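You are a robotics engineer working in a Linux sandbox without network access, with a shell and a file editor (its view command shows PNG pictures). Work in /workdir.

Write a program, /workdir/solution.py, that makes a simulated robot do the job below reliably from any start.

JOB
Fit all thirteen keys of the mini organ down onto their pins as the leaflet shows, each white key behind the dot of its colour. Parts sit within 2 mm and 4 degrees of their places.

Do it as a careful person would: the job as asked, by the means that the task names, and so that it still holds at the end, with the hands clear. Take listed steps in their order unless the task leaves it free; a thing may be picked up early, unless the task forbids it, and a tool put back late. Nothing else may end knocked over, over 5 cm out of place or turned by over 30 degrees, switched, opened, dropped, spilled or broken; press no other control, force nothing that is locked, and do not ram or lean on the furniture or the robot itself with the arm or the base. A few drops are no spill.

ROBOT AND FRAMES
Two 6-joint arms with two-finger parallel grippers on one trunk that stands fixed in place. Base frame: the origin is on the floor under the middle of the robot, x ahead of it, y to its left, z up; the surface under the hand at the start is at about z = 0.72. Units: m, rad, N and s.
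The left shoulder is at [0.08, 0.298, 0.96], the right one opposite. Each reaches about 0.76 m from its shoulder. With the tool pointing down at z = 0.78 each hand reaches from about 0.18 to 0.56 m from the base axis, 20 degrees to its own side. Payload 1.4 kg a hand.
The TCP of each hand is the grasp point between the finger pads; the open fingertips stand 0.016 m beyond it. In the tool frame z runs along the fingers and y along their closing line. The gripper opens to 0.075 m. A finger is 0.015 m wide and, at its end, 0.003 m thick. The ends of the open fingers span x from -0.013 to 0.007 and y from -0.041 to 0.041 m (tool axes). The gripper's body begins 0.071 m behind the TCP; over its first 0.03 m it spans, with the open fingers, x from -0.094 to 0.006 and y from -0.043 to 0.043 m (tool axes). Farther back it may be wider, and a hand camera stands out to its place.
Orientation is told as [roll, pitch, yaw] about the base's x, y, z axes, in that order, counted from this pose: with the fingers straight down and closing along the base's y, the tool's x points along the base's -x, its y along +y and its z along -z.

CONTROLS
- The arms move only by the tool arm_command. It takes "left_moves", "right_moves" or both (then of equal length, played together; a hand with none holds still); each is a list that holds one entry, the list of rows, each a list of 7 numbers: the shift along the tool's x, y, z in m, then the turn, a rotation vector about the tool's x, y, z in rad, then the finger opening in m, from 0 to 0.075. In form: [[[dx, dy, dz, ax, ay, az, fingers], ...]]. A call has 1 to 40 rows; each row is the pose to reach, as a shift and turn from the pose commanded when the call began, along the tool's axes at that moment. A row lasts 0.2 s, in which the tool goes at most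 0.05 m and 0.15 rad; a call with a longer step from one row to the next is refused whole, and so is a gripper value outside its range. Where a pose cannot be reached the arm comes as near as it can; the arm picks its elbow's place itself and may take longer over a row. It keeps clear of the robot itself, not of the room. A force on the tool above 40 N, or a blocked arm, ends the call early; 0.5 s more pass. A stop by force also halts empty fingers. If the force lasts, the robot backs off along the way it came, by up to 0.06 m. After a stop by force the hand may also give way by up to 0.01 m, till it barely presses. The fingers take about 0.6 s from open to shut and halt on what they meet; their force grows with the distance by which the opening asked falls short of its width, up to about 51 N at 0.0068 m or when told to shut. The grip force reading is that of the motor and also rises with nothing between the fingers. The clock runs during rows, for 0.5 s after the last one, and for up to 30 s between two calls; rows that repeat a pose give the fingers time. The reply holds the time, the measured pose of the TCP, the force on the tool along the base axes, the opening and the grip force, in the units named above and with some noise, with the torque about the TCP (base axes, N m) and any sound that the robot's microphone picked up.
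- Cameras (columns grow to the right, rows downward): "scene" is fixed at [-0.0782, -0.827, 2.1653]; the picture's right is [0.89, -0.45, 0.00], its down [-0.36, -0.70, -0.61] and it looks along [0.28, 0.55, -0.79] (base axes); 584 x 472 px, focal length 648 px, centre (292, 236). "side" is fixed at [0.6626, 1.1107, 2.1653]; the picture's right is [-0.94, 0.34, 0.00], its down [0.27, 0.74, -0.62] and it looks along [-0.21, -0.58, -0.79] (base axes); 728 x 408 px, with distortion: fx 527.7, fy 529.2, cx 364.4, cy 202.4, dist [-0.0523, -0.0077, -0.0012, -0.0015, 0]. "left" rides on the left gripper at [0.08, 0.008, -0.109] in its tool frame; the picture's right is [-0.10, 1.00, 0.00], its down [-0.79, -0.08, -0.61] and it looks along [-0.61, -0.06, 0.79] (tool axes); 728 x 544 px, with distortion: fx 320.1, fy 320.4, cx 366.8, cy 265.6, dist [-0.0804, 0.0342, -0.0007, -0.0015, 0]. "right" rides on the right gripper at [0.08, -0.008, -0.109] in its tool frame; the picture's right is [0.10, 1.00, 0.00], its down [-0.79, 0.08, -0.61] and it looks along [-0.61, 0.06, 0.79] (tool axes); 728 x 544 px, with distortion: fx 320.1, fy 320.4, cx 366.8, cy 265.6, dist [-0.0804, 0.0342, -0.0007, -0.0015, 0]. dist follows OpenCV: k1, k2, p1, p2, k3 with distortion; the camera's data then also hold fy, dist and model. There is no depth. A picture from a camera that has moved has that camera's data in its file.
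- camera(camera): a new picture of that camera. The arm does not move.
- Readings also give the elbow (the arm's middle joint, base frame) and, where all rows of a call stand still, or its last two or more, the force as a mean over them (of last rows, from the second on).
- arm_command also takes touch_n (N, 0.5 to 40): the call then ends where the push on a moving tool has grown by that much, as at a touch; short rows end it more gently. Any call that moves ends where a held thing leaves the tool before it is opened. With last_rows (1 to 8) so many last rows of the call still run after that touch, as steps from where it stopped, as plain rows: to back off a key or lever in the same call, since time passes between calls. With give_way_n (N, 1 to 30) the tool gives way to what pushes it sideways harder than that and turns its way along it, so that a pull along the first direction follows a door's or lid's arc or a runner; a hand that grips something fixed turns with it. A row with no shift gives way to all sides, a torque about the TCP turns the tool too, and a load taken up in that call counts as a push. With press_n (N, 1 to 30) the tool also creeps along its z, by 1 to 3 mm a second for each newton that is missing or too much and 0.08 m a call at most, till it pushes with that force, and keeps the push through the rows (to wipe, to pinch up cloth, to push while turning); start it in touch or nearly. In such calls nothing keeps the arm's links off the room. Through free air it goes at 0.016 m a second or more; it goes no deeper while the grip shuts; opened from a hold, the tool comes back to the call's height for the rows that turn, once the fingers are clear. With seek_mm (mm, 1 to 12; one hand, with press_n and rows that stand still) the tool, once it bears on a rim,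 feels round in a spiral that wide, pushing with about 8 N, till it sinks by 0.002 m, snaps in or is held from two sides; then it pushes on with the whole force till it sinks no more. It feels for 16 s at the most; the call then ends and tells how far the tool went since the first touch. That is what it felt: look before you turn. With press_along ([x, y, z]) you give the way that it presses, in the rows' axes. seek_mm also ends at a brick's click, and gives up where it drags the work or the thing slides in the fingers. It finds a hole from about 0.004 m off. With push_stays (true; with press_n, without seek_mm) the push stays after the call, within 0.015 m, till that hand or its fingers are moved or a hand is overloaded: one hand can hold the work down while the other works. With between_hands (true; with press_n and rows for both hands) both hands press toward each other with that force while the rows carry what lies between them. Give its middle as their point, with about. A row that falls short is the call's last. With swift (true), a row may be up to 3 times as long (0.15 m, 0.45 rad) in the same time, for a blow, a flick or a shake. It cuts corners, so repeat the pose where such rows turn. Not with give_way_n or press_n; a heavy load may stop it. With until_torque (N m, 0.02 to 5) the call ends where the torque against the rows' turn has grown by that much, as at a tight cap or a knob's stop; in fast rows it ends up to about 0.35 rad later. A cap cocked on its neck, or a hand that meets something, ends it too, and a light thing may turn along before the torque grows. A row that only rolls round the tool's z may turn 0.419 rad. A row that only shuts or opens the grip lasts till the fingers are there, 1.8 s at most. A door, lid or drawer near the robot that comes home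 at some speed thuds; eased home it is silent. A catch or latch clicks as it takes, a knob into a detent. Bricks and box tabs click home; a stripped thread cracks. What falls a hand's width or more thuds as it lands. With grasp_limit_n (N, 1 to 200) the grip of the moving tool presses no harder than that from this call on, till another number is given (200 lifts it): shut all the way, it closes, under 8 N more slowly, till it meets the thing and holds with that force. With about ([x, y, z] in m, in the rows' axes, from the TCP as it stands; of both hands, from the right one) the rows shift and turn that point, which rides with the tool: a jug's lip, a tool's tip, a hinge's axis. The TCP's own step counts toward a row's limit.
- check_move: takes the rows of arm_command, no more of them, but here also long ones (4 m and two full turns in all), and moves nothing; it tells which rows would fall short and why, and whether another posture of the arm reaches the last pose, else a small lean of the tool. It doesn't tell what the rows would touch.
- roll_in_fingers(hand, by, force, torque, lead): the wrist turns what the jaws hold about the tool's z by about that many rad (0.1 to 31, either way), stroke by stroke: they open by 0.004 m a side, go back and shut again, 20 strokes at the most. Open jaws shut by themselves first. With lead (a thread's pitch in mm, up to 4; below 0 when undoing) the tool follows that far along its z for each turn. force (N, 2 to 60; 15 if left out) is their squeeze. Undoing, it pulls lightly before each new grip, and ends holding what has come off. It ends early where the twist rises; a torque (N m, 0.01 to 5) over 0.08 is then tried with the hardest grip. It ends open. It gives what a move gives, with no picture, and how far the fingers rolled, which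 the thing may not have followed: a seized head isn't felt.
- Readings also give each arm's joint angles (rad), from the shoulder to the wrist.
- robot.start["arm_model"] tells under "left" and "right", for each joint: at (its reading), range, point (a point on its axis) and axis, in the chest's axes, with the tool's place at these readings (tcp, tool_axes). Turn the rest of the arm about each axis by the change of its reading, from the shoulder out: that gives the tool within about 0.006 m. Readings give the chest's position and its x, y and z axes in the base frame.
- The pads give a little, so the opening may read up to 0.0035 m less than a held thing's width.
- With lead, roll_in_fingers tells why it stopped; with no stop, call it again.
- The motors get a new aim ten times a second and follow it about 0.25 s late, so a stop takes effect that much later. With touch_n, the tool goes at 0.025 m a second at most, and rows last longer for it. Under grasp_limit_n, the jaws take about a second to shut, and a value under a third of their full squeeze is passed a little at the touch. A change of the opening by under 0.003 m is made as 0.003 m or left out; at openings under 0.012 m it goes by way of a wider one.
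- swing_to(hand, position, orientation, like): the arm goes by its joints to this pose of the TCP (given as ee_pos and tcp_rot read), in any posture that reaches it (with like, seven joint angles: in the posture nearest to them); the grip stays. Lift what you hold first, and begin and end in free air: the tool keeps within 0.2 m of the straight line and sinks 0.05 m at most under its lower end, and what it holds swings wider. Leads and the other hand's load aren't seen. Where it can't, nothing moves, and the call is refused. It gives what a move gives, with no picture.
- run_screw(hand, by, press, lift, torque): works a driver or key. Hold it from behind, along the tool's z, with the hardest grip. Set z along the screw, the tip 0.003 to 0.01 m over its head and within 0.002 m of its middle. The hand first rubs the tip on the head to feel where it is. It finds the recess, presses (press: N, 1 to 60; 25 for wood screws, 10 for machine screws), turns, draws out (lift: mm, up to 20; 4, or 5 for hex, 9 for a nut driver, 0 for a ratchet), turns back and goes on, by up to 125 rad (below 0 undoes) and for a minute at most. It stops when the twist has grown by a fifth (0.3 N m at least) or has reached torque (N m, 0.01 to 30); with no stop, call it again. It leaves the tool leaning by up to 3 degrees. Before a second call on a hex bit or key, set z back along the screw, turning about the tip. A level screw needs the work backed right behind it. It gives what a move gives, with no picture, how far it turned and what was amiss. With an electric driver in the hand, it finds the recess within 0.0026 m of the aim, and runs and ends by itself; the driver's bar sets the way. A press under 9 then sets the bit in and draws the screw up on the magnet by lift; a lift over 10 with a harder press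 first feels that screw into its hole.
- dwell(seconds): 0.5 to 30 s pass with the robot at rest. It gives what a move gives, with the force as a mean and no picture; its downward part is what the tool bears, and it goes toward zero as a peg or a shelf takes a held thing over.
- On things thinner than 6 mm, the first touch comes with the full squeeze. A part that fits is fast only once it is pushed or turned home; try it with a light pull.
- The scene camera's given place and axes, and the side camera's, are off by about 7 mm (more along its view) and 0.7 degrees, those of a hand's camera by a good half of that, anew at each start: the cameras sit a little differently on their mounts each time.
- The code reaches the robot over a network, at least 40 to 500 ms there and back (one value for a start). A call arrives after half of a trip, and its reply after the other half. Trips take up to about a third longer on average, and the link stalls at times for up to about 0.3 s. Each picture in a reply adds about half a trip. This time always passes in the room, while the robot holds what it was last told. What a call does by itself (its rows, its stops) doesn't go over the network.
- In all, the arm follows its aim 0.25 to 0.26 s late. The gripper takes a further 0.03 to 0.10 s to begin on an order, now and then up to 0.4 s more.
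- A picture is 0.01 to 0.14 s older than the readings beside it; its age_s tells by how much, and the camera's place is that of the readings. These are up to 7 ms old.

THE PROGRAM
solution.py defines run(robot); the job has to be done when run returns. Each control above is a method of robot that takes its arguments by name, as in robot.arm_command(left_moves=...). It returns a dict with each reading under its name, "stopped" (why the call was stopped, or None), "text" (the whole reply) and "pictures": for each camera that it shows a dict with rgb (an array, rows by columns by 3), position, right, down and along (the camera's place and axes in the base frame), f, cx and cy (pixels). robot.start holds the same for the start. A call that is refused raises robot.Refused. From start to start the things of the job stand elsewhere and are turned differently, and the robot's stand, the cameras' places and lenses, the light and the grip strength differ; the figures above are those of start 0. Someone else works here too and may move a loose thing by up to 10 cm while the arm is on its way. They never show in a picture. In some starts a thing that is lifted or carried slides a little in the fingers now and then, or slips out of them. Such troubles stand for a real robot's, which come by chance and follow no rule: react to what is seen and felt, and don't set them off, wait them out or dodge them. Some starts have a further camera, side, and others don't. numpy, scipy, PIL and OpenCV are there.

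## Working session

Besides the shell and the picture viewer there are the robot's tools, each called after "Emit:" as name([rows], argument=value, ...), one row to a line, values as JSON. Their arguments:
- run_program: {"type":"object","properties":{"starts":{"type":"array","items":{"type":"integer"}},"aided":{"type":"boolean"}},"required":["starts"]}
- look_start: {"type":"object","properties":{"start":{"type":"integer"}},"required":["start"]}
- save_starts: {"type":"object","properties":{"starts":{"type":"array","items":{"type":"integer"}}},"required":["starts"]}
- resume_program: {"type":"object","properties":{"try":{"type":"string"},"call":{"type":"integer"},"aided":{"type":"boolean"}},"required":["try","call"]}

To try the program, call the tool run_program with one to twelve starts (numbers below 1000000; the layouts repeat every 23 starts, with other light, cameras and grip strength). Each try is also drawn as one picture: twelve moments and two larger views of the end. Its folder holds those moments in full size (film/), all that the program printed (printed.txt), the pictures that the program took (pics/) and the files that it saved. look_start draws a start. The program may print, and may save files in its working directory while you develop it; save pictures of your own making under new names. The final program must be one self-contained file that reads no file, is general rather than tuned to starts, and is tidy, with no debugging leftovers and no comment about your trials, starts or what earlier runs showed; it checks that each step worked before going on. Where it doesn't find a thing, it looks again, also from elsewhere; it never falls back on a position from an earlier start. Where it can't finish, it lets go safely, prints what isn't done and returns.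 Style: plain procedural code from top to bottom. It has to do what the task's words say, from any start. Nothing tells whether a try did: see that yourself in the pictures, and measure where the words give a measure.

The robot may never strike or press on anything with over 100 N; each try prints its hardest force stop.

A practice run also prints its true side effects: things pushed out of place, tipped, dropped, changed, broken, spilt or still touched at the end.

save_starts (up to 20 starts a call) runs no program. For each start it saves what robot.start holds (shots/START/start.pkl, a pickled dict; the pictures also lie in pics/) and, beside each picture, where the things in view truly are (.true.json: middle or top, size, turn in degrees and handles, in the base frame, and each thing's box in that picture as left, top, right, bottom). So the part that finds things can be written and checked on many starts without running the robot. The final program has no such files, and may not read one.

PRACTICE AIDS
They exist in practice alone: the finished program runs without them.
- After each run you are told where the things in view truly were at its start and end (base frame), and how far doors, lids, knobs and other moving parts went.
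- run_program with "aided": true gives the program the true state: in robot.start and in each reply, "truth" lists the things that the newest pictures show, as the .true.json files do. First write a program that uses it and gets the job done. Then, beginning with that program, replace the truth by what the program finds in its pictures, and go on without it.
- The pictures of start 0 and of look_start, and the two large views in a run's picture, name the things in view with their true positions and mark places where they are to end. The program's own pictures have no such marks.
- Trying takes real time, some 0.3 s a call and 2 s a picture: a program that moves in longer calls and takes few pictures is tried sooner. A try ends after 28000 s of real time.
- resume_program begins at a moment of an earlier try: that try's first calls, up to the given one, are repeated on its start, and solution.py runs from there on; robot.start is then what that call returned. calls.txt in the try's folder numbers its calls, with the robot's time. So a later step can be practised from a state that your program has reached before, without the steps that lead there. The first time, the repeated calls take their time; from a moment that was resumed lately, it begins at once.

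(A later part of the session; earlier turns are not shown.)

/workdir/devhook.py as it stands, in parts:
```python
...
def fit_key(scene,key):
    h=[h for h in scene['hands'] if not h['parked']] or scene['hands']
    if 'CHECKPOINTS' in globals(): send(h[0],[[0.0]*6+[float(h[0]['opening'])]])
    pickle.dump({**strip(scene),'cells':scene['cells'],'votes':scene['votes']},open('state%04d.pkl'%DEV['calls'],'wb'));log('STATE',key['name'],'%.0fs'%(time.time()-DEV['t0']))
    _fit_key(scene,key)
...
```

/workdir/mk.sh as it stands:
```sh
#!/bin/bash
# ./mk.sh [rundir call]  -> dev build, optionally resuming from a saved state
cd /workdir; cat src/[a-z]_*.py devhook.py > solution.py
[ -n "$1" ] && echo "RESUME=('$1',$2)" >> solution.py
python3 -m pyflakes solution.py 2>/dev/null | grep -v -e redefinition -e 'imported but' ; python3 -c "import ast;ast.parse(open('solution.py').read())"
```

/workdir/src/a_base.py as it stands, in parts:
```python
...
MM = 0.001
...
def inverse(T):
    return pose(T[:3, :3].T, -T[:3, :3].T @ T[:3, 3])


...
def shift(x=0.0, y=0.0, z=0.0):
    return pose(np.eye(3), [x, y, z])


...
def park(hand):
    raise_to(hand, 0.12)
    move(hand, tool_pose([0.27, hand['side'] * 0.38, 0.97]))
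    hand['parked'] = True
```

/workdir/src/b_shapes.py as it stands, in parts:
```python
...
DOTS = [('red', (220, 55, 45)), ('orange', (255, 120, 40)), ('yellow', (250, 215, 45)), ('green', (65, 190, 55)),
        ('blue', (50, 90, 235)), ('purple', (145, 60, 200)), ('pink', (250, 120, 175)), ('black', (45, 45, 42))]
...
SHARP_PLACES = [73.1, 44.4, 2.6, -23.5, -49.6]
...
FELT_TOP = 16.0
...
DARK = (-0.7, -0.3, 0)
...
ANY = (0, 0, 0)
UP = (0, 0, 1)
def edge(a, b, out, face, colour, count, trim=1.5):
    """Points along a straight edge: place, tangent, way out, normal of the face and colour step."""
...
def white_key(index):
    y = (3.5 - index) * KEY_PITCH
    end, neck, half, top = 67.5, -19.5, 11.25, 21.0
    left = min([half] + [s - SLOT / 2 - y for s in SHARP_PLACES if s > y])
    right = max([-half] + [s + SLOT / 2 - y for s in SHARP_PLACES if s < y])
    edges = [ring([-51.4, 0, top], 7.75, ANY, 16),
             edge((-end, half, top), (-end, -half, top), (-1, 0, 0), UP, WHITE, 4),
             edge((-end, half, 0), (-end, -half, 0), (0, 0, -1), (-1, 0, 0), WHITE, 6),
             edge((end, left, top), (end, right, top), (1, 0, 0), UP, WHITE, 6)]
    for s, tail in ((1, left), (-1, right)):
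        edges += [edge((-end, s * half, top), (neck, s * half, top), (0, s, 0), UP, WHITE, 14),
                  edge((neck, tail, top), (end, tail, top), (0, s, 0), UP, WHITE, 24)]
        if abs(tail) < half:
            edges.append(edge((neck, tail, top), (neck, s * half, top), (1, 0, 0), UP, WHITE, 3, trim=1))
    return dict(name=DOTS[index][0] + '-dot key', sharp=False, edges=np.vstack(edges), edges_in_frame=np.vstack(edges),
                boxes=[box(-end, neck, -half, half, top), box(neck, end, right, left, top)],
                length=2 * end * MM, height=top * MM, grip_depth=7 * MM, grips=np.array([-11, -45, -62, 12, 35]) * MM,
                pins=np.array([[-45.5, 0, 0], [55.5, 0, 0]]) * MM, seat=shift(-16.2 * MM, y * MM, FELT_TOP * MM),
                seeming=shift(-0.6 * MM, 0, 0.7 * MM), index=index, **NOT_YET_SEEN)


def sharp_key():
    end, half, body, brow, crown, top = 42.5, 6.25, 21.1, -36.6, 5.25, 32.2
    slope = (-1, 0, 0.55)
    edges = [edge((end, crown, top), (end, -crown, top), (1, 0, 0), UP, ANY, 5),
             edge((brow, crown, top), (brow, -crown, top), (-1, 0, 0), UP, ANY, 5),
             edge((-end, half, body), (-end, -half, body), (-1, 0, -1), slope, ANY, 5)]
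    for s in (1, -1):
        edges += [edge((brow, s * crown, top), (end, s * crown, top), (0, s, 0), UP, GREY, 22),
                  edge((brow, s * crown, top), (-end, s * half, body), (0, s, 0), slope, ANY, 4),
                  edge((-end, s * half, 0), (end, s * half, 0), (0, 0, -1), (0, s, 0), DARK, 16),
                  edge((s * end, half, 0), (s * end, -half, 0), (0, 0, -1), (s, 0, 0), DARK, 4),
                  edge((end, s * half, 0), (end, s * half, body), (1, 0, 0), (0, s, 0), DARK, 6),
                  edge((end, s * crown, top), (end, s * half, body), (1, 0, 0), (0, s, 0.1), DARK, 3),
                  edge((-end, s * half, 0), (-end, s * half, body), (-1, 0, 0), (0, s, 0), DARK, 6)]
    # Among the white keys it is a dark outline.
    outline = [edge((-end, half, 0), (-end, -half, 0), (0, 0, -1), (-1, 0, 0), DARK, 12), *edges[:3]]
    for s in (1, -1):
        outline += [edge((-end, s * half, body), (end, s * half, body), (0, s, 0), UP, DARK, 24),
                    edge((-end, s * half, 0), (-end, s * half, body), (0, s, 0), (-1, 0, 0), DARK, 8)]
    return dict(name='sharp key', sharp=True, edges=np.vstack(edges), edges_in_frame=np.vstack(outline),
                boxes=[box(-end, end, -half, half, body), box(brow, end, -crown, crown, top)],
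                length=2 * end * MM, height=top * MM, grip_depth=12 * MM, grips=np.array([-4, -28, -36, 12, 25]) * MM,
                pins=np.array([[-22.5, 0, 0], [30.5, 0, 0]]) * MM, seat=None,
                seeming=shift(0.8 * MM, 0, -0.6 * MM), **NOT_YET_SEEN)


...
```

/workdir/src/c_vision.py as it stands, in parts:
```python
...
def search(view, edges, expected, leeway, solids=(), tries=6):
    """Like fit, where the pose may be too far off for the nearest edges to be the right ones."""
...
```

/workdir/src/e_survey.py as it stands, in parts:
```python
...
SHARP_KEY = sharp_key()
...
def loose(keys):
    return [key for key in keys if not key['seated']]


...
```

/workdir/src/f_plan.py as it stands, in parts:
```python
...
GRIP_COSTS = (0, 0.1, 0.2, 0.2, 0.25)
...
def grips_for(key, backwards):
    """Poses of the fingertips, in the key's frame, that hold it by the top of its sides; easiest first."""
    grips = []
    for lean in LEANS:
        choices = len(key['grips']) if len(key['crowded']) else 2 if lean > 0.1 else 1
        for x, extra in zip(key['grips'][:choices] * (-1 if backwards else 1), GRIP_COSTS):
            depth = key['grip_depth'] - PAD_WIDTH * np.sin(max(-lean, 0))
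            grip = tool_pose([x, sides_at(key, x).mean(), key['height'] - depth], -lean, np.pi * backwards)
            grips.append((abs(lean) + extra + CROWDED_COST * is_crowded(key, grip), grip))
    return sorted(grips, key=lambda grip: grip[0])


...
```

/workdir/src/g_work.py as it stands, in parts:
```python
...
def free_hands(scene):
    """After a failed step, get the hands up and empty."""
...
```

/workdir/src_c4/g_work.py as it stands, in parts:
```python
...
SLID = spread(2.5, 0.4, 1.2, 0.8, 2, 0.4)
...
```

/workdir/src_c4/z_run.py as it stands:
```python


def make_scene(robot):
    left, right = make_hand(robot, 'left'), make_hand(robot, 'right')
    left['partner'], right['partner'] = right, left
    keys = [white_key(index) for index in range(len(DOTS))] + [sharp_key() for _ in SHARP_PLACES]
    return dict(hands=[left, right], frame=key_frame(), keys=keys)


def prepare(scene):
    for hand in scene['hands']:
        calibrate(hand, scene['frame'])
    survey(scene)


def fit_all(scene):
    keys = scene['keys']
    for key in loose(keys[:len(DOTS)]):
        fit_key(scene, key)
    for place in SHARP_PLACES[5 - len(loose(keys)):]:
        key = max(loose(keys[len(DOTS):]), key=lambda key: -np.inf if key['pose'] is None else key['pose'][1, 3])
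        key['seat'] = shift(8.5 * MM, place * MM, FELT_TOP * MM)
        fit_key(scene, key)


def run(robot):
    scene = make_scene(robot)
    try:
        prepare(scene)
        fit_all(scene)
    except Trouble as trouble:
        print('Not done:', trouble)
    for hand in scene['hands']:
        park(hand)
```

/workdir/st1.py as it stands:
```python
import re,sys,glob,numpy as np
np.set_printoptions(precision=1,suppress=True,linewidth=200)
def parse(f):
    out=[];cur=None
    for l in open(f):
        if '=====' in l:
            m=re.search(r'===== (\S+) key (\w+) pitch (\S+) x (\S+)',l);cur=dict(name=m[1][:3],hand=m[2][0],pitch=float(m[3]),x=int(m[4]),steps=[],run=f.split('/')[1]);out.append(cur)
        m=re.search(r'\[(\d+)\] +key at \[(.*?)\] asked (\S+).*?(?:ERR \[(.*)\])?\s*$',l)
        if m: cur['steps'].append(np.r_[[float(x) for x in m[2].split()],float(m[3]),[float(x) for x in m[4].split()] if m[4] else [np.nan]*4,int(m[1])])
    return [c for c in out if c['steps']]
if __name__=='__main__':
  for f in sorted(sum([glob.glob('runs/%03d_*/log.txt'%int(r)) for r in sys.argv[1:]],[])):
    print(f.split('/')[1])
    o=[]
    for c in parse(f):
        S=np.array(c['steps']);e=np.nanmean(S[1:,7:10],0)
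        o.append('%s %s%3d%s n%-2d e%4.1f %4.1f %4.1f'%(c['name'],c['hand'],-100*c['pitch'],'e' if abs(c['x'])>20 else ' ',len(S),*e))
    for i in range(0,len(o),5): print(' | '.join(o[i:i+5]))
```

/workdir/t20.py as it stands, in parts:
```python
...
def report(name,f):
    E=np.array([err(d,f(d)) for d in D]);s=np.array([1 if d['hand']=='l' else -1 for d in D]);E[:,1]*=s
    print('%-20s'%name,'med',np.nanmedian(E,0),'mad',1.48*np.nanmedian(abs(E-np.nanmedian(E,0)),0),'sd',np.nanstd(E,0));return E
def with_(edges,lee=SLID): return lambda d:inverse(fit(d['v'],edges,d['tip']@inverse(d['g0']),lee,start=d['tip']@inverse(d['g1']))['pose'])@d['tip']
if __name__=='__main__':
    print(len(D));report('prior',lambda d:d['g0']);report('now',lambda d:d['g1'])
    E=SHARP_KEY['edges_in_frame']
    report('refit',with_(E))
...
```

View /workdir/v/a.png

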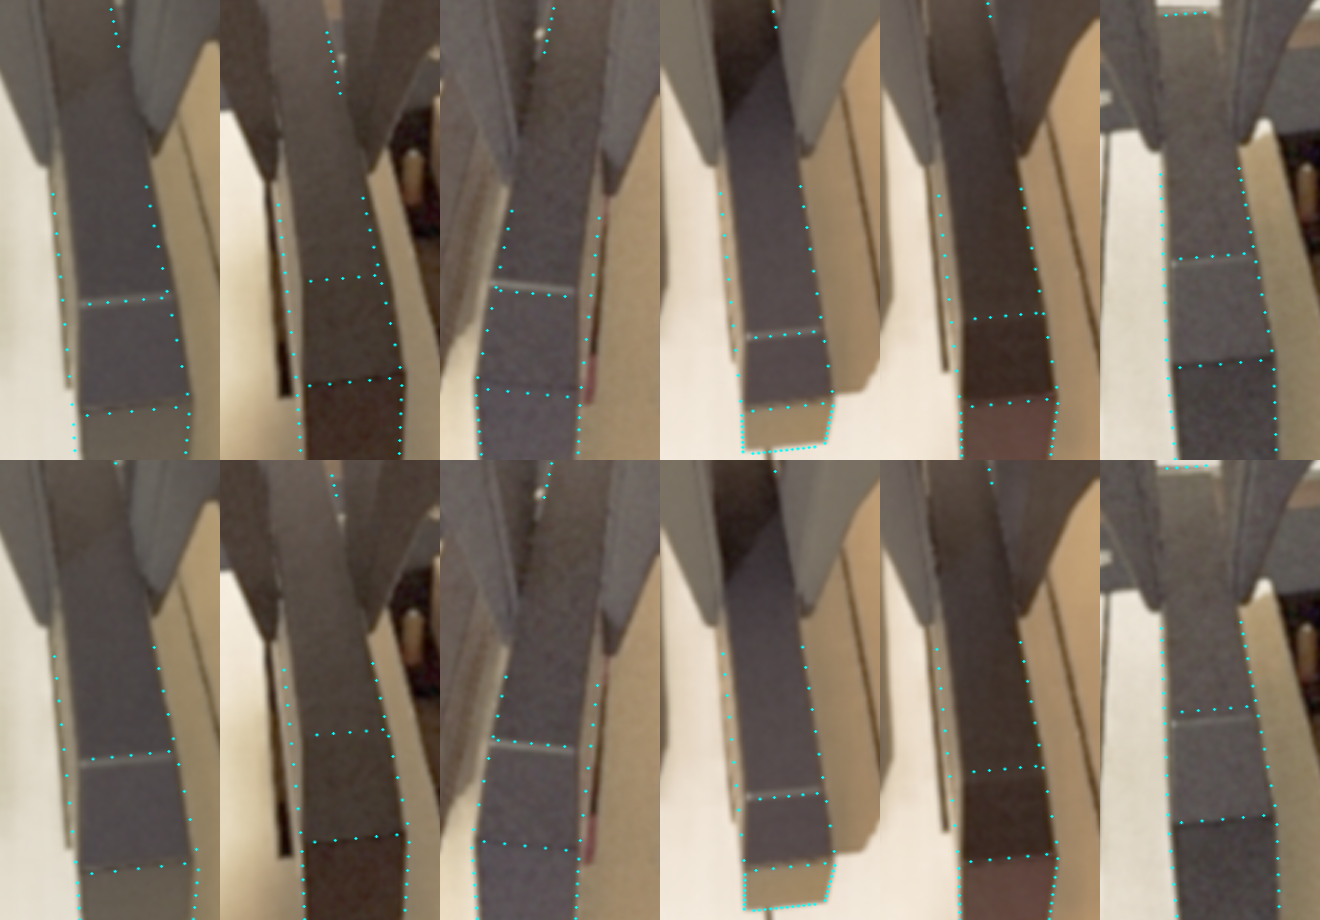

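```bash
cd /workdir && cat > t28.py <<'E'
from t20 import *
end, half, body, brow, crown, top = 42.5, 6.25, 21.1, -36.6, 5.25, 32.2
slope=(-1,0,.55)
def model(crown=5.25,brow=-36.6,half=6.25,useb=1,bodyedge=0):
    o=[edge((-end, half, 0), (-end, -half, 0), (0, 0, -1), (-1, 0, 0), DARK, 12),
       edge((end, crown, top), (end, -crown, top), (1, 0, 0), UP, ANY, 5),
       edge((-end, half, body), (-end, -half, body), (-1, 0, -1), slope, ANY, 6)]
    if useb: o.append(edge((brow, crown, top), (brow, -crown, top), (-1, 0, 0), UP, ANY, 5))
    for s in (1,-1):
        o+=[edge((brow, s * crown, top), (end, s * crown, top), (0, s, 0), UP, DARK, 24),
            edge((brow, s * crown, top), (-end, s * half, body), (0, s, 0), slope, DARK, 6),
            edge((-end, s * half, 0), (-end, s * half, body), (0, s, 0), (-1, 0, 0), DARK, 8)]
    return np.vstack(o)
def S(E,lee,tries,out=None):
    def f(d):
        r=search(d['v'],E,d['tip']@inverse(d['g0']),lee,tries=tries);sup.append(r['support'])
        return inverse(r['pose'])@d['tip']
    return f
if __name__=='__main__':
  for name,E in (('old',SHARP_KEY['edges_in_frame']),('crown',model()),('nobrow',model(useb=0)),('crown5.1',model(5.1)),('crown5.4',model(5.4))):
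    for lee,t,nm in ((SLID,4,'n'),(SLID_FAR,12,'w')):
        sup=[];e=report(name+nm,S(E,lee,t));print('    sup',np.percentile(sup,[0,10,50]),'max',np.nanmax(abs(e-np.nanmedian(e,0)),0))
E
time python3 t28.py | head -30
```

```text
oldn                 med [ 0.8 -0.3 -0.4] mad [0.5 0.3 0.8] sd [0.7 0.3 1. ]
    sup [0.6 0.7 0.8] max [2.1 1.1 3.1]
oldw                 med [ 0.6 -0.3 -0.3] mad [0.7 0.3 1.2] sd [1.1 0.3 1.8]
    sup [0.6 0.7 0.8] max [3.9 1.1 5.8]
crownn               med [ 0.8  0.  -0.5] mad [0.4 0.2 0.7] sd [0.6 0.3 0.9]
    sup [0.7 0.9 0.9] max [2.4 0.9 3.2]
crownw               med [ 0.8  0.  -0.5] mad [0.6 0.3 0.9] sd [0.9 0.3 1.4]
    sup [0.7 0.8 0.9] max [3.9 0.8 6.6]
nobrown              med [ 0.7 -0.  -0.4] mad [0.4 0.3 0.7] sd [0.7 0.3 0.9]
    sup [0.7 0.9 1. ] max [2.3 0.9 3. ]
nobroww              med [ 0.5  0.  -0.1] mad [0.6 0.3 0.8] sd [0.8 0.3 1. ]
    sup [0.7 0.9 1. ] max [2.4 0.8 3.7]
crown5.1n            med [ 0.6 -0.  -0.3] mad [0.4 0.2 0.7] sd [0.6 0.3 0.9]
    sup [0.7 0.8 0.9] max [2.3 0.8 3. ]
crown5.1w            med [ 0.6 -0.  -0.1] mad [0.8 0.3 1. ] sd [0.9 0.3 1.6]
    sup [0.7 0.8 0.9] max [4.5 0.8 7.7]
crown5.4n            med [ 0.9 -0.  -0.8] mad [0.5 0.3 1.1] sd [0.7 0.3 1. ]
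    sup [0.7 0.8 0.9] max [2.1 0.9 3.4]
crown5.4w            med [ 0.9  0.  -0.7] mad [0.6 0.3 1.5] sd [0.9 0.3 1.5]
    sup [0.7 0.8 0.9] max [4.  0.8 6.8]
real	1m17.394s
user	1m15.203s
sys	0m3.371s
```

```bash
cd /workdir && python3 - <<'E'
def sub(f,a,b,n=1):
    s=open(f).read();assert a in s,(f,a);open(f,'w').write(s.replace(a,b) if n==0 else s.replace(a,b,n))
def between(f,a,b,new):
    s=open(f).read();i=s.index(a);j=s.index(b,i) if b else len(s);open(f,'w').write(s[:i]+new+s[j:])
B='src/b_shapes.py'
between(B,"    outline = [edge(","    return dict(name='sharp key'","""    outline = [edge((-end, half, 0), (-end, -half, 0), (0, 0, -1), (-1, 0, 0), DARK, 12), edges[0], edges[2]]
    for s in (1, -1):
        outline += [edge((brow, s * crown, top), (end, s * crown, top), (0, s, 0), UP, DARK, 24),
                    edge((brow, s * crown, top), (-end, s * half, body), (0, s, 0), slope, DARK, 6),
                    edge((-end, s * half, 0), (-end, s * half, body), (0, s, 0), (-1, 0, 0), DARK, 8)]
""")
sub(B,"shift(0.8 * MM, 0, -0.6 * MM)","shift(0.7 * MM, 0, -0.5 * MM)")
sub(B,"grip_depth=7 * MM, ","balance=-4 * MM, grip_depth=7 * MM, ")
sub(B,"grip_depth=12 * MM, ","balance=0.0, grip_depth=12 * MM, ")
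sub('src/f_plan.py',"""        for x, extra in zip(key['grips'][:choices] * (-1 if backwards else 1), GRIP_COSTS):
""","""        for x, extra in zip(key['grips'][:choices], GRIP_COSTS):
            x = 2 * key['balance'] - x if backwards else x
""")
between('src/z_run.py','def fit_all',None,'''def fit_all(scene):
    """The white keys from the left, then the sharps from the left."""
    whites, sharps = scene['keys'][:len(DOTS)], scene['keys'][len(DOTS):]
    for key in loose(whites):
        fit_key(scene, key)
    for place in SHARP_PLACES[5 - len(loose(sharps)):]:
        key = max(loose(sharps), key=lambda key: -np.inf if key['pose'] is None else key['pose'][1, 3])
        key['seat'] = shift(8.5 * MM, place * MM, FELT_TOP * MM)
        fit_key(scene, key)


def withdraw(scene):
    """Lay down whatever is still held and take both hands away."""
    for _ in range(4):
        try:
            free_hands(scene)
            for hand in scene['hands']:
                park(hand)
            return
        except Trouble as trouble:
            print(f'While withdrawing: {trouble}.')
            scene['frame']['lost'] = False


def run(robot):
    scene = make_scene(robot)
    try:
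        prepare(scene)
        fit_all(scene)
    except Trouble as trouble:
        print(f'Giving up: {trouble}.')
    withdraw(scene)
    left_over = [key['name'] for key in scene['keys'] if not key['home']]
    print('Not fitted: ' + ', '.join(left_over) + '.' if left_over else 'All thirteen keys are down on their pins.')
''')
E
./mk.sh
```

```text
(no output)
```

Emit:
run_program(starts=[13,14,15,16,17,18,19,20,21,22,9], aided=true)

```text
start 13: the program ran to its end; ended at 840 s after 528 calls; force stops 0; side effects: none; picture: runs/027_start13/film.png
truly, at the start (base frame, m): red-dot key middle [0.418, 0.205, 0.73], turned -102.0 degrees; orange-dot key middle [0.541, -0.201, 0.73], turned -91.0 degrees; yellow-dot key middle [0.568, 0.105, 0.73], turned -92.0 degrees; green-dot key middle [0.389, -0.296, 0.73], turned -91.0 degrees; blue-dot key middle [0.355, -0.228, 0.73], turned -91.0 degrees; purple-dot key middle [0.573, 0.197, 0.73], turned -76.0 degrees; pink-dot key middle [0.553, -0.312, 0.73], turned 55.0 degrees; black-dot key middle [0.379, 0.129, 0.73], turned -101.0 degrees; sharp key middle [0.352, 0.06, 0.736], turned -76.0 degrees; sharp key middle [0.316, 0.011, 0.736], turned -78.0 degrees; sharp key middle [0.314, -0.035, 0.736], turned -103.0 degrees; sharp key middle [0.319, -0.091, 0.736], turned -98.0 degrees; sharp key middle [0.307, -0.165, 0.736], turned 130.0 degrees; key frame middle [0.522, -0.05, 0.736], turned -90.0 degrees; album tin middle [0.348, 0.355, 0.728], turned -6.0 degrees; badge box middle [0.463, 0.355, 0.728], turned 7.0 degrees
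truly, at the end (base frame, m): red-dot key middle [0.505, 0.032, 0.746], turned -90.0 degrees; orange-dot key middle [0.505, 0.009, 0.746], turned -90.0 degrees; yellow-dot key middle [0.506, -0.015, 0.746], turned -90.0 degrees; green-dot key middle [0.506, -0.038, 0.746], turned -90.0 degrees; blue-dot key middle [0.506, -0.062, 0.746], turned -90.0 degrees; purple-dot key middle [0.506, -0.085, 0.746], turned -90.0 degrees; pink-dot key middle [0.506, -0.109, 0.746], turned -90.0 degrees; black-dot key middle [0.505, -0.132, 0.746], turned -90.0 degrees; sharp key middle [0.531, 0.023, 0.752], turned -90.0 degrees; sharp key middle [0.531, -0.006, 0.752], turned -90.0 degrees; sharp key middle [0.531, -0.047, 0.752], turned -90.0 degrees; sharp key middle [0.53, -0.074, 0.752], turned -90.0 degrees; sharp key middle [0.531, -0.1, 0.752], turned -90.0 degrees; album tin middle [0.348, 0.355, 0.728], turned -6.0 degrees; badge box middle [0.463, 0.355, 0.728], turned 7.0 degrees; brown mailer right inner wall middle [0.423, 0.481, 0.721], turned to 0.0 degrees (shut 90.0, open 0.0)
truly, parts that move: brown mailer right inner wall turns from 90 (shut) to 0 (open) degrees: 0 at the start, 0 to 0 on the way, 0 at the end
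All thirteen keys are down on their pins.

start 14: the program ran to its end; ended at 644 s after 521 calls; force stops 0; side effects: none; picture: runs/027_start14/film.png
truly, at the start (base frame, m): red-dot key middle [0.334, 0.275, 0.73], turned -110.0 degrees; orange-dot key middle [0.522, -0.166, 0.73], turned -95.0 degrees; yellow-dot key middle [0.476, 0.172, 0.73], turned -88.0 degrees; green-dot key middle [0.303, -0.287, 0.73], turned -81.0 degrees; blue-dot key middle [0.311, -0.182, 0.73], turned -99.0 degrees; purple-dot key middle [0.499, 0.234, 0.73], turned -97.0 degrees; pink-dot key middle [0.623, -0.258, 0.73], turned -101.0 degrees; black-dot key middle [0.288, 0.193, 0.73], turned -96.0 degrees; sharp key middle [0.286, 0.106, 0.736], turned -93.0 degrees; sharp key middle [0.283, 0.034, 0.736], turned -87.0 degrees; sharp key middle [0.307, -0.004, 0.736], turned -91.0 degrees; sharp key middle [0.268, -0.053, 0.736], turned -95.0 degrees; sharp key middle [0.311, -0.11, 0.736], turned -82.0 degrees; key frame middle [0.472, 0.0, 0.736], turned -90.0 degrees; album tin middle [0.298, 0.405, 0.728], turned -6.0 degrees; badge box middle [0.413, 0.405, 0.728], turned 7.0 degrees
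truly, at the end (base frame, m): red-dot key middle [0.455, 0.082, 0.746], turned -90.0 degrees; orange-dot key middle [0.455, 0.059, 0.746], turned -90.0 degrees; yellow-dot key middle [0.456, 0.035, 0.746], turned -90.0 degrees; green-dot key middle [0.456, 0.012, 0.746], turned -90.0 degrees; blue-dot key middle [0.455, -0.012, 0.746], turned -90.0 degrees; purple-dot key middle [0.455, -0.035, 0.746], turned -90.0 degrees; pink-dot key middle [0.455, -0.059, 0.746], turned -90.0 degrees; black-dot key middle [0.456, -0.082, 0.746], turned -90.0 degrees; sharp key middle [0.481, 0.073, 0.752], turned -90.0 degrees; sharp key middle [0.48, 0.044, 0.752], turned -90.0 degrees; sharp key middle [0.48, 0.003, 0.752], turned -91.0 degrees; sharp key middle [0.481, -0.024, 0.752], turned -90.0 degrees; sharp key middle [0.481, -0.05, 0.752], turned -90.0 degrees; album tin middle [0.298, 0.405, 0.728], turned -6.0 degrees; badge box middle [0.413, 0.405, 0.728], turned 7.0 degrees; brown mailer right inner wall middle [0.373, 0.531, 0.721], turned to 0.0 degrees (shut 90.0, open 0.0)
truly, parts that move: brown mailer right inner wall turns from 90 (shut) to 0 (open) degrees: 0 at the start, 0 to 0 on the way, 0 at the end
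All thirteen keys are down on their pins.

start 15: the program ran to its end; ended at 715 s after 535 calls; force stops 0; side effects: none; picture: runs/027_start15/film.png
truly, at the start (base frame, m): red-dot key middle [0.334, 0.284, 0.73], turned -70.0 degrees; orange-dot key middle [0.514, -0.164, 0.73], turned -97.0 degrees; yellow-dot key middle [0.522, 0.172, 0.73], turned -117.0 degrees; green-dot key middle [0.316, -0.272, 0.73], turned -73.0 degrees; blue-dot key middle [0.339, -0.149, 0.73], turned -80.0 degrees; purple-dot key middle [0.496, 0.269, 0.73], turned -80.0 degrees; pink-dot key middle [0.478, -0.266, 0.73], turned 120.0 degrees; black-dot key middle [0.309, 0.153, 0.73], turned -89.0 degrees; sharp key middle [0.29, 0.094, 0.736], turned -93.0 degrees; sharp key middle [0.304, 0.051, 0.736], turned -95.0 degrees; sharp key middle [0.277, 0.003, 0.736], turned -92.0 degrees; sharp key middle [0.276, -0.043, 0.736], turned -79.0 degrees; sharp key middle [0.275, -0.092, 0.736], turned -107.0 degrees; key frame middle [0.472, 0.0, 0.736], turned -90.0 degrees; album tin middle [0.298, 0.405, 0.728], turned -6.0 degrees; badge box middle [0.413, 0.405, 0.728], turned 7.0 degrees
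truly, at the end (base frame, m): red-dot key middle [0.456, 0.082, 0.746], turned -90.0 degrees; orange-dot key middle [0.455, 0.059, 0.746], turned -90.0 degrees; yellow-dot key middle [0.455, 0.035, 0.746], turned -90.0 degrees; green-dot key middle [0.456, 0.012, 0.746], turned -90.0 degrees; blue-dot key middle [0.455, -0.012, 0.746], turned -90.0 degrees; purple-dot key middle [0.455, -0.035, 0.746], turned -90.0 degrees; pink-dot key middle [0.455, -0.058, 0.746], turned -90.0 degrees; black-dot key middle [0.455, -0.082, 0.746], turned -90.0 degrees; sharp key middle [0.481, 0.073, 0.752], turned -91.0 degrees; sharp key middle [0.481, 0.044, 0.752], turned -90.0 degrees; sharp key middle [0.481, 0.003, 0.752], turned -90.0 degrees; sharp key middle [0.481, -0.023, 0.752], turned -90.0 degrees; sharp key middle [0.481, -0.05, 0.752], turned -90.0 degrees; album tin middle [0.298, 0.405, 0.728], turned -6.0 degrees; badge box middle [0.413, 0.405, 0.728], turned 7.0 degrees; brown mailer right inner wall middle [0.373, 0.531, 0.721], turned to 0.0 degrees (shut 90.0, open 0.0)
truly, parts that move: brown mailer right inner wall turns from 90 (shut) to 0 (open) degrees: 0 at the start, 0 to 0 on the way, 0 at the end
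All thirteen keys are down on their pins.

start 16: the program ran to its end; ended at 826 s after 623 calls; force stops 0; side effects: none; picture: runs/027_start16/film.png
truly, at the start (base frame, m): red-dot key middle [0.437, 0.387, 0.73], turned -101.0 degrees; orange-dot key middle [0.602, -0.082, 0.73], turned -104.0 degrees; yellow-dot key middle [0.536, 0.32, 0.73], turned -93.0 degrees; green-dot key middle [0.399, -0.183, 0.73], turned -80.0 degrees; blue-dot key middle [0.44, -0.093, 0.73], turned -81.0 degrees; purple-dot key middle [0.688, 0.332, 0.73], turned -94.0 degrees; pink-dot key middle [0.562, -0.167, 0.73], turned -79.0 degrees; black-dot key middle [0.383, 0.271, 0.73], turned -91.0 degrees; sharp key middle [0.388, 0.189, 0.736], turned -95.0 degrees; sharp key middle [0.366, 0.134, 0.736], turned -87.0 degrees; sharp key middle [0.384, 0.1, 0.736], turned -91.0 degrees; sharp key middle [0.383, 0.059, 0.736], turned -73.0 degrees; sharp key middle [0.394, -0.014, 0.736], turned 59.0 degrees; key frame middle [0.572, 0.1, 0.736], turned -90.0 degrees; album tin middle [0.398, 0.505, 0.728], turned -6.0 degrees; badge box middle [0.513, 0.505, 0.728], turned 7.0 degrees
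truly, at the end (base frame, m): red-dot key middle [0.555, 0.182, 0.746], turned -90.0 degrees; orange-dot key middle [0.556, 0.159, 0.746], turned -90.0 degrees; yellow-dot key middle [0.556, 0.135, 0.746], turned -90.0 degrees; green-dot key middle [0.556, 0.112, 0.746], turned -90.0 degrees; blue-dot key middle [0.556, 0.089, 0.746], turned -90.0 degrees; purple-dot key middle [0.556, 0.065, 0.746], turned -90.0 degrees; pink-dot key middle [0.556, 0.041, 0.746], turned -90.0 degrees; black-dot key middle [0.556, 0.018, 0.746], turned -90.0 degrees; sharp key middle [0.581, 0.173, 0.752], turned -90.0 degrees; sharp key middle [0.581, 0.144, 0.752], turned -90.0 degrees; sharp key middle [0.58, 0.103, 0.752], turned -90.0 degrees; sharp key middle [0.581, 0.076, 0.752], turned -90.0 degrees; sharp key middle [0.581, 0.05, 0.752], turned -90.0 degrees; album tin middle [0.398, 0.505, 0.728], turned -6.0 degrees; badge box middle [0.513, 0.505, 0.728], turned 7.0 degrees; brown mailer right inner wall middle [0.473, 0.631, 0.721], turned to 0.0 degrees (shut 90.0, open 0.0)
truly, parts that move: brown mailer right inner wall turns from 90 (shut) to 0 (open) degrees: 0 at the start, 0 to 0 on the way, 0 at the end
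All thirteen keys are down on their pins.

start 17: the program ran to its end; ended at 759 s after 559 calls; force stops 0; side effects: none; picture: runs/027_start17/film.png
truly, at the start (base frame, m): red-dot key middle [0.376, 0.342, 0.73], turned -57.0 degrees; orange-dot key middle [0.527, -0.138, 0.73], turned -106.0 degrees; yellow-dot key middle [0.561, 0.221, 0.73], turned -100.0 degrees; green-dot key middle [0.346, -0.23, 0.73], turned -89.0 degrees; blue-dot key middle [0.355, -0.126, 0.73], turned -78.0 degrees; purple-dot key middle [0.539, 0.303, 0.73], turned -103.0 degrees; pink-dot key middle [0.516, -0.222, 0.73], turned -74.0 degrees; black-dot key middle [0.381, 0.197, 0.73], turned -91.0 degrees; sharp key middle [0.363, 0.144, 0.736], turned 110.0 degrees; sharp key middle [0.317, 0.095, 0.736], turned -95.0 degrees; sharp key middle [0.347, 0.058, 0.736], turned -92.0 degrees; sharp key middle [0.347, 0.012, 0.736], turned -85.0 degrees; sharp key middle [0.329, -0.051, 0.736], turned -92.0 degrees; key frame middle [0.522, 0.05, 0.736], turned -90.0 degrees; album tin middle [0.348, 0.455, 0.728], turned -6.0 degrees
truly, at the end (base frame, m): red-dot key middle [0.505, 0.132, 0.746], turned -90.0 degrees; orange-dot key middle [0.505, 0.109, 0.746], turned -90.0 degrees; yellow-dot key middle [0.506, 0.085, 0.746], turned -90.0 degrees; green-dot key middle [0.505, 0.062, 0.746], turned -90.0 degrees; blue-dot key middle [0.505, 0.038, 0.746], turned -90.0 degrees; purple-dot key middle [0.506, 0.015, 0.746], turned -90.0 degrees; pink-dot key middle [0.505, -0.009, 0.746], turned -90.0 degrees; black-dot key middle [0.506, -0.032, 0.746], turned -90.0 degrees; sharp key middle [0.531, 0.123, 0.752], turned -90.0 degrees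; sharp key middle [0.531, 0.094, 0.752], turned -90.0 degrees; sharp key middle [0.531, 0.052, 0.752], turned -90.0 degrees; sharp key middle [0.531, 0.027, 0.752], turned -90.0 degrees; sharp key middle [0.531, 0.0, 0.752], turned -90.0 degrees; album tin middle [0.348, 0.455, 0.728], turned -6.0 degrees; badge box middle [0.463, 0.455, 0.728], turned 7.0 degrees; brown mailer right inner wall middle [0.423, 0.581, 0.721], turned to 0.0 degrees (shut 90.0, open 0.0)
truly, parts that move: brown mailer right inner wall turns from 90 (shut) to 0 (open) degrees: 0 at the start, 0 to 0 on the way, 0 at the end
All thirteen keys are down on their pins.

start 18: the program ran to its end; ended at 1694 s after 664 calls; force stops 0; side effects: none; picture: runs/027_start18/film.png
truly, at the start (base frame, m): red-dot key middle [0.255, 0.309, 0.73], turned -77.0 degrees; orange-dot key middle [0.44, -0.102, 0.73], turned -91.0 degrees; yellow-dot key middle [0.424, 0.197, 0.73], turned -91.0 degrees; green-dot key middle [0.259, -0.217, 0.73], turned -98.0 degrees; blue-dot key middle [0.25, -0.137, 0.73], turned -88.0 degrees; purple-dot key middle [0.453, 0.281, 0.73], turned -96.0 degrees; pink-dot key middle [0.465, -0.24, 0.73], turned 163.0 degrees; black-dot key middle [0.261, 0.239, 0.73], turned -91.0 degrees; sharp key middle [0.257, 0.16, 0.736], turned 81.0 degrees; sharp key middle [0.209, 0.117, 0.736], turned -82.0 degrees; sharp key middle [0.24, 0.06, 0.736], turned -101.0 degrees; sharp key middle [0.229, -0.021, 0.736], turned -93.0 degrees; sharp key middle [0.253, -0.084, 0.736], turned 88.0 degrees; key frame middle [0.422, 0.05, 0.736], turned -90.0 degrees; trackball ball middle [0.482, 0.37, 0.744], turned 2.0 degrees; odds dish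 middle [0.482, 0.37, 0.729], turned 13.0 degrees
truly, at the end (base frame, m): red-dot key middle [0.406, 0.132, 0.746], turned -90.0 degrees; orange-dot key middle [0.423, -0.031, 0.76], turned -105.0 degrees; yellow-dot key middle [0.424, 0.197, 0.73], turned -91.0 degrees; green-dot key middle [0.259, -0.217, 0.73], turned -98.0 degrees; blue-dot key middle [0.25, -0.137, 0.73], turned -88.0 degrees; purple-dot key middle [0.453, 0.281, 0.73], turned -96.0 degrees; pink-dot key middle [0.465, -0.24, 0.73], turned 163.0 degrees; black-dot key middle [0.261, 0.239, 0.73], turned -91.0 degrees; sharp key middle [0.257, 0.16, 0.736], turned 81.0 degrees; sharp key middle [0.209, 0.117, 0.736], turned -82.0 degrees; sharp key middle [0.24, 0.06, 0.736], turned -101.0 degrees; sharp key middle [0.229, -0.021, 0.736], turned -93.0 degrees; sharp key middle [0.253, -0.084, 0.736], turned 88.0 degrees; album tin middle [0.248, 0.455, 0.728], turned -6.0 degrees; badge box middle [0.363, 0.455, 0.728], turned 7.0 degrees; trackball ball middle [0.482, 0.37, 0.744], turned 2.0 degrees
Giving up: the orange-dot key is not in its place.
Not fitted: orange-dot key, yellow-dot key, green-dot key, blue-dot key, purple-dot key, pink-dot key, black-dot key, sharp key, sharp key, sharp key, sharp key, sharp key.

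start 19: the program ran to its end; ended at 819 s after 536 calls; force stops 0; side effects: none; picture: runs/027_start19/film.png
truly, at the start (base frame, m): red-dot key middle [0.404, 0.343, 0.73], turned -107.0 degrees; orange-dot key middle [0.583, -0.075, 0.73], turned -87.0 degrees; yellow-dot key middle [0.555, 0.275, 0.73], turned -96.0 degrees; green-dot key middle [0.356, -0.163, 0.73], turned -79.0 degrees; blue-dot key middle [0.349, -0.081, 0.73], turned -94.0 degrees; purple-dot key middle [0.561, 0.341, 0.73], turned -78.0 degrees; pink-dot key middle [0.566, -0.17, 0.73], turned -129.0 degrees; black-dot key middle [0.389, 0.261, 0.73], turned -98.0 degrees; sharp key middle [0.328, 0.198, 0.736], turned -100.0 degrees; sharp key middle [0.322, 0.151, 0.736], turned -105.0 degrees; sharp key middle [0.31, 0.105, 0.736], turned -88.0 degrees; sharp key middle [0.322, 0.044, 0.736], turned -100.0 degrees; sharp key middle [0.324, -0.019, 0.736], turned 60.0 degrees; key frame middle [0.522, 0.1, 0.736], turned -90.0 degrees; album tin middle [0.348, 0.505, 0.728], turned -6.0 degrees; badge box middle [0.463, 0.505, 0.728], turned 7.0 degrees
truly, at the end (base frame, m): red-dot key middle [0.505, 0.182, 0.746], turned -90.0 degrees; orange-dot key middle [0.505, 0.159, 0.746], turned -90.0 degrees; yellow-dot key middle [0.506, 0.135, 0.746], turned -90.0 degrees; green-dot key middle [0.505, 0.112, 0.746], turned -90.0 degrees; blue-dot key middle [0.505, 0.088, 0.746], turned -90.0 degrees; purple-dot key middle [0.506, 0.065, 0.746], turned -90.0 degrees; pink-dot key middle [0.506, 0.041, 0.746], turned -90.0 degrees; black-dot key middle [0.506, 0.018, 0.746], turned -90.0 degrees; sharp key middle [0.531, 0.173, 0.752], turned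 -90.0 degrees; sharp key middle [0.531, 0.144, 0.752], turned -90.0 degrees; sharp key middle [0.531, 0.103, 0.752], turned -90.0 degrees; sharp key middle [0.531, 0.076, 0.752], turned -90.0 degrees; sharp key middle [0.53, 0.05, 0.752], turned -90.0 degrees; album tin middle [0.348, 0.505, 0.728], turned -6.0 degrees; badge box middle [0.463, 0.505, 0.728], turned 7.0 degrees; brown mailer right inner wall middle [0.423, 0.631, 0.721], turned to 0.0 degrees (shut 90.0, open 0.0)
truly, parts that move: brown mailer right inner wall turns from 90 (shut) to 0 (open) degrees: 0 at the start, 0 to 0 on the way, 0 at the end
All thirteen keys are down on their pins.

start 20: the program ran to its end; ended at 794 s after 600 calls; force stops 0; side effects: none; picture: runs/027_start20/film.png
truly, at the start (base frame, m): red-dot key middle [0.295, 0.206, 0.73], turned -58.0 degrees; orange-dot key middle [0.516, -0.214, 0.73], turned -96.0 degrees; yellow-dot key middle [0.504, 0.121, 0.73], turned -80.0 degrees; green-dot key middle [0.323, -0.316, 0.73], turned -86.0 degrees; blue-dot key middle [0.336, -0.251, 0.73], turned -85.0 degrees; purple-dot key middle [0.515, 0.188, 0.73], turned -100.0 degrees; pink-dot key middle [0.506, -0.307, 0.73], turned -94.0 degrees; black-dot key middle [0.305, 0.11, 0.73], turned -89.0 degrees; sharp key middle [0.276, 0.048, 0.736], turned -77.0 degrees; sharp key middle [0.261, -0.004, 0.736], turned -101.0 degrees; sharp key middle [0.267, -0.052, 0.736], turned -105.0 degrees; sharp key middle [0.291, -0.109, 0.736], turned -94.0 degrees; sharp key middle [0.264, -0.178, 0.736], turned -126.0 degrees; key frame middle [0.472, -0.05, 0.736], turned -90.0 degrees; album tin middle [0.298, 0.355, 0.728], turned -6.0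 degrees; badge box middle [0.413, 0.355, 0.728], turned 7.0 degrees
truly, at the end (base frame, m): red-dot key middle [0.456, 0.032, 0.746], turned -90.0 degrees; orange-dot key middle [0.455, 0.009, 0.746], turned -90.0 degrees; yellow-dot key middle [0.455, -0.015, 0.746], turned -90.0 degrees; green-dot key middle [0.456, -0.038, 0.746], turned -90.0 degrees; blue-dot key middle [0.456, -0.062, 0.746], turned -90.0 degrees; purple-dot key middle [0.456, -0.085, 0.746], turned -90.0 degrees; pink-dot key middle [0.456, -0.109, 0.746], turned -90.0 degrees; black-dot key middle [0.455, -0.132, 0.746], turned -90.0 degrees; sharp key middle [0.481, 0.023, 0.752], turned -90.0 degrees; sharp key middle [0.48, -0.006, 0.752], turned -90.0 degrees; sharp key middle [0.481, -0.048, 0.752], turned -90.0 degrees; sharp key middle [0.481, -0.073, 0.752], turned -90.0 degrees; sharp key middle [0.481, -0.099, 0.752], turned -90.0 degrees; album tin middle [0.298, 0.355, 0.728], turned -6.0 degrees; brown mailer right inner wall middle [0.373, 0.481, 0.721], turned to 0.0 degrees (shut 90.0, open 0.0); badge box middle [0.413, 0.355, 0.728], turned 7.0 degrees
truly, parts that move: brown mailer right inner wall turns from 90 (shut) to 0 (open) degrees: 0 at the start, 0 to 0 on the way, 0 at the end
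All thirteen keys are down on their pins.

start 21: the program ran to its end; ended at 83 s after 49 calls; force stops 1, the hardest at 43 N; side effects: none; picture: runs/027_start21/film.png
truly, at the start (base frame, m): red-dot key middle [0.395, 0.459, 0.73], turned -55.0 degrees; orange-dot key middle [0.525, -0.018, 0.73], turned -91.0 degrees; yellow-dot key middle [0.488, 0.317, 0.73], turned -113.0 degrees; green-dot key middle [0.338, -0.102, 0.73], turned -119.0 degrees; blue-dot key middle [0.335, -0.02, 0.73], turned -92.0 degrees; purple-dot key middle [0.539, 0.433, 0.73], turned -61.0 degrees; pink-dot key middle [0.5, -0.111, 0.73], turned -116.0 degrees; black-dot key middle [0.337, 0.32, 0.73], turned 72.0 degrees; sharp key middle [0.31, 0.243, 0.736], turned -84.0 degrees; sharp key middle [0.328, 0.186, 0.736], turned -93.0 degrees; sharp key middle [0.315, 0.151, 0.736], turned -95.0 degrees; sharp key middle [0.309, 0.115, 0.736], turned -91.0 degrees; sharp key middle [0.336, 0.076, 0.736], turned -99.0 degrees; key frame middle [0.522, 0.15, 0.736], turned -90.0 degrees; album tin middle [0.348, 0.555, 0.728], turned -6.0 degrees; badge box middle [0.463, 0.555, 0.728], turned 7.0 degrees
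truly, at the end (base frame, m): red-dot key middle [0.395, 0.459, 0.73], turned -55.0 degrees; orange-dot key middle [0.525, -0.018, 0.73], turned -91.0 degrees; yellow-dot key middle [0.488, 0.317, 0.73], turned -113.0 degrees; green-dot key middle [0.338, -0.102, 0.73], turned -119.0 degrees; blue-dot key middle [0.335, -0.02, 0.73], turned -92.0 degrees; purple-dot key middle [0.539, 0.433, 0.73], turned -61.0 degrees; pink-dot key middle [0.5, -0.111, 0.73], turned -116.0 degrees; black-dot key middle [0.337, 0.32, 0.73], turned 72.0 degrees; sharp key middle [0.31, 0.243, 0.736], turned -84.0 degrees; sharp key middle [0.328, 0.186, 0.736], turned -93.0 degrees; sharp key middle [0.315, 0.151, 0.736], turned -95.0 degrees; sharp key middle [0.309, 0.115, 0.736], turned -91.0 degrees; sharp key middle [0.334, 0.075, 0.736], turned -103.0 degrees; album tin middle [0.348, 0.555, 0.728], turned -6.0 degrees; badge box middle [0.463, 0.555, 0.728], turned 7.0 degrees; brown mailer right inner wall middle [0.423, 0.681, 0.721], turned to 0.0 degrees (shut 90.0, open 0.0)
truly, parts that move: brown mailer right inner wall turns from 90 (shut) to 0 (open) degrees: 0 at the start, 0 to 0 on the way, 0 at the end
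Giving up: the right arm was stopped: stopped in row 19 (right hand): the force on the tool passed its limit at 43 N (the readings are from after the stop); the commanded pose is now the measured one.
Not fitted: red-dot key, orange-dot key, yellow-dot key, green-dot key, blue-dot key, purple-dot key, pink-dot key, black-dot key, sharp key, sharp key, sharp key, sharp key, sharp key.

start 22: the program ran to its end; ended at 610 s after 471 calls; force stops 0; side effects: none; picture: runs/027_start22/film.png
truly, at the start (base frame, m): red-dot key middle [0.322, 0.387, 0.73], turned -104.0 degrees; orange-dot key middle [0.51, -0.048, 0.73], turned -93.0 degrees; yellow-dot key middle [0.515, 0.264, 0.73], turned -95.0 degrees; green-dot key middle [0.34, -0.15, 0.73], turned -84.0 degrees; blue-dot key middle [0.342, -0.055, 0.73], turned -75.0 degrees; purple-dot key middle [0.486, 0.395, 0.73], turned -58.0 degrees; pink-dot key middle [0.52, -0.161, 0.73], turned -69.0 degrees; black-dot key middle [0.305, 0.269, 0.73], turned -90.0 degrees; sharp key middle [0.287, 0.208, 0.736], turned -70.0 degrees; sharp key middle [0.276, 0.134, 0.736], turned -84.0 degrees; sharp key middle [0.274, 0.097, 0.736], turned -88.0 degrees; sharp key middle [0.276, 0.052, 0.736], turned -99.0 degrees; sharp key middle [0.266, 0.006, 0.736], turned -96.0 degrees; key frame middle [0.472, 0.1, 0.736], turned -90.0 degrees; album tin middle [0.298, 0.505, 0.728], turned -6.0 degrees; badge box middle [0.413, 0.505, 0.728], turned 7.0 degrees
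truly, at the end (base frame, m): red-dot key middle [0.455, 0.182, 0.746], turned -90.0 degrees; orange-dot key middle [0.456, 0.159, 0.746], turned -90.0 degrees; yellow-dot key middle [0.456, 0.135, 0.746], turned -90.0 degrees; green-dot key middle [0.455, 0.112, 0.746], turned -90.0 degrees; blue-dot key middle [0.455, 0.089, 0.746], turned -90.0 degrees; purple-dot key middle [0.455, 0.065, 0.746], turned -90.0 degrees; pink-dot key middle [0.455, 0.041, 0.746], turned -90.0 degrees; black-dot key middle [0.455, 0.018, 0.746], turned -90.0 degrees; sharp key middle [0.48, 0.173, 0.752], turned -90.0 degrees; sharp key middle [0.481, 0.144, 0.752], turned -90.0 degrees; sharp key middle [0.48, 0.102, 0.752], turned -90.0 degrees; sharp key middle [0.481, 0.077, 0.752], turned -90.0 degrees; sharp key middle [0.48, 0.05, 0.752], turned -90.0 degrees; album tin middle [0.298, 0.505, 0.728], turned -6.0 degrees; badge box middle [0.413, 0.505, 0.728], turned 7.0 degrees; brown mailer right inner wall middle [0.373, 0.631, 0.721], turned to 0.0 degrees (shut 90.0, open 0.0)
truly, parts that move: brown mailer right inner wall turns from 90 (shut) to 0 (open) degrees: 0 at the start, 0 to 0 on the way, 0 at the end
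All thirteen keys are down on their pins.

start 9: the program ran to its end; ended at 706 s after 491 calls; force stops 0; side effects: none; picture: runs/027_start9/film.png
truly, at the start (base frame, m): red-dot key middle [0.267, 0.269, 0.73], turned -98.0 degrees; orange-dot key middle [0.466, -0.157, 0.73], turned -86.0 degrees; yellow-dot key middle [0.424, 0.198, 0.73], turned -92.0 degrees; green-dot key middle [0.264, -0.212, 0.73], turned 105.0 degrees; blue-dot key middle [0.297, -0.146, 0.73], turned -88.0 degrees; purple-dot key middle [0.446, 0.287, 0.73], turned -89.0 degrees; pink-dot key middle [0.45, -0.237, 0.73], turned -87.0 degrees; black-dot key middle [0.233, 0.191, 0.73], turned -90.0 degrees; sharp key middle [0.253, 0.113, 0.736], turned 69.0 degrees; sharp key middle [0.24, 0.038, 0.736], turned -89.0 degrees; sharp key middle [0.225, -0.017, 0.736], turned -87.0 degrees; sharp key middle [0.254, -0.058, 0.736], turned -93.0 degrees; sharp key middle [0.242, -0.091, 0.736], turned -93.0 degrees; key frame middle [0.422, 0.0, 0.736], turned -90.0 degrees; album tin middle [0.248, 0.405, 0.728], turned -6.0 degrees; badge box middle [0.363, 0.405, 0.728], turned 7.0 degrees
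truly, at the end (base frame, m): red-dot key middle [0.406, 0.082, 0.746], turned -90.0 degrees; orange-dot key middle [0.405, 0.059, 0.746], turned -90.0 degrees; yellow-dot key middle [0.405, 0.035, 0.746], turned -90.0 degrees; green-dot key middle [0.405, 0.012, 0.746], turned -90.0 degrees; blue-dot key middle [0.405, -0.012, 0.746], turned -90.0 degrees; purple-dot key middle [0.405, -0.035, 0.746], turned -90.0 degrees; pink-dot key middle [0.405, -0.059, 0.746], turned -90.0 degrees; black-dot key middle [0.405, -0.082, 0.746], turned -90.0 degrees; sharp key middle [0.431, 0.073, 0.752], turned -90.0 degrees; sharp key middle [0.431, 0.044, 0.752], turned -90.0 degrees; sharp key middle [0.431, 0.003, 0.752], turned -90.0 degrees; sharp key middle [0.43, -0.023, 0.752], turned -90.0 degrees; sharp key middle [0.431, -0.05, 0.752], turned -90.0 degrees; album tin middle [0.248, 0.405, 0.728], turned -6.0 degrees; badge box middle [0.363, 0.405, 0.728], turned 7.0 degrees; brown mailer right inner wall middle [0.323, 0.531, 0.721], turned to 0.0 degrees (shut 90.0, open 0.0)
truly, parts that move: brown mailer right inner wall turns from 90 (shut) to 0 (open) degrees: 0 at the start, 0 to 0 on the way, 0 at the end
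All thirteen keys are down on their pins.
```

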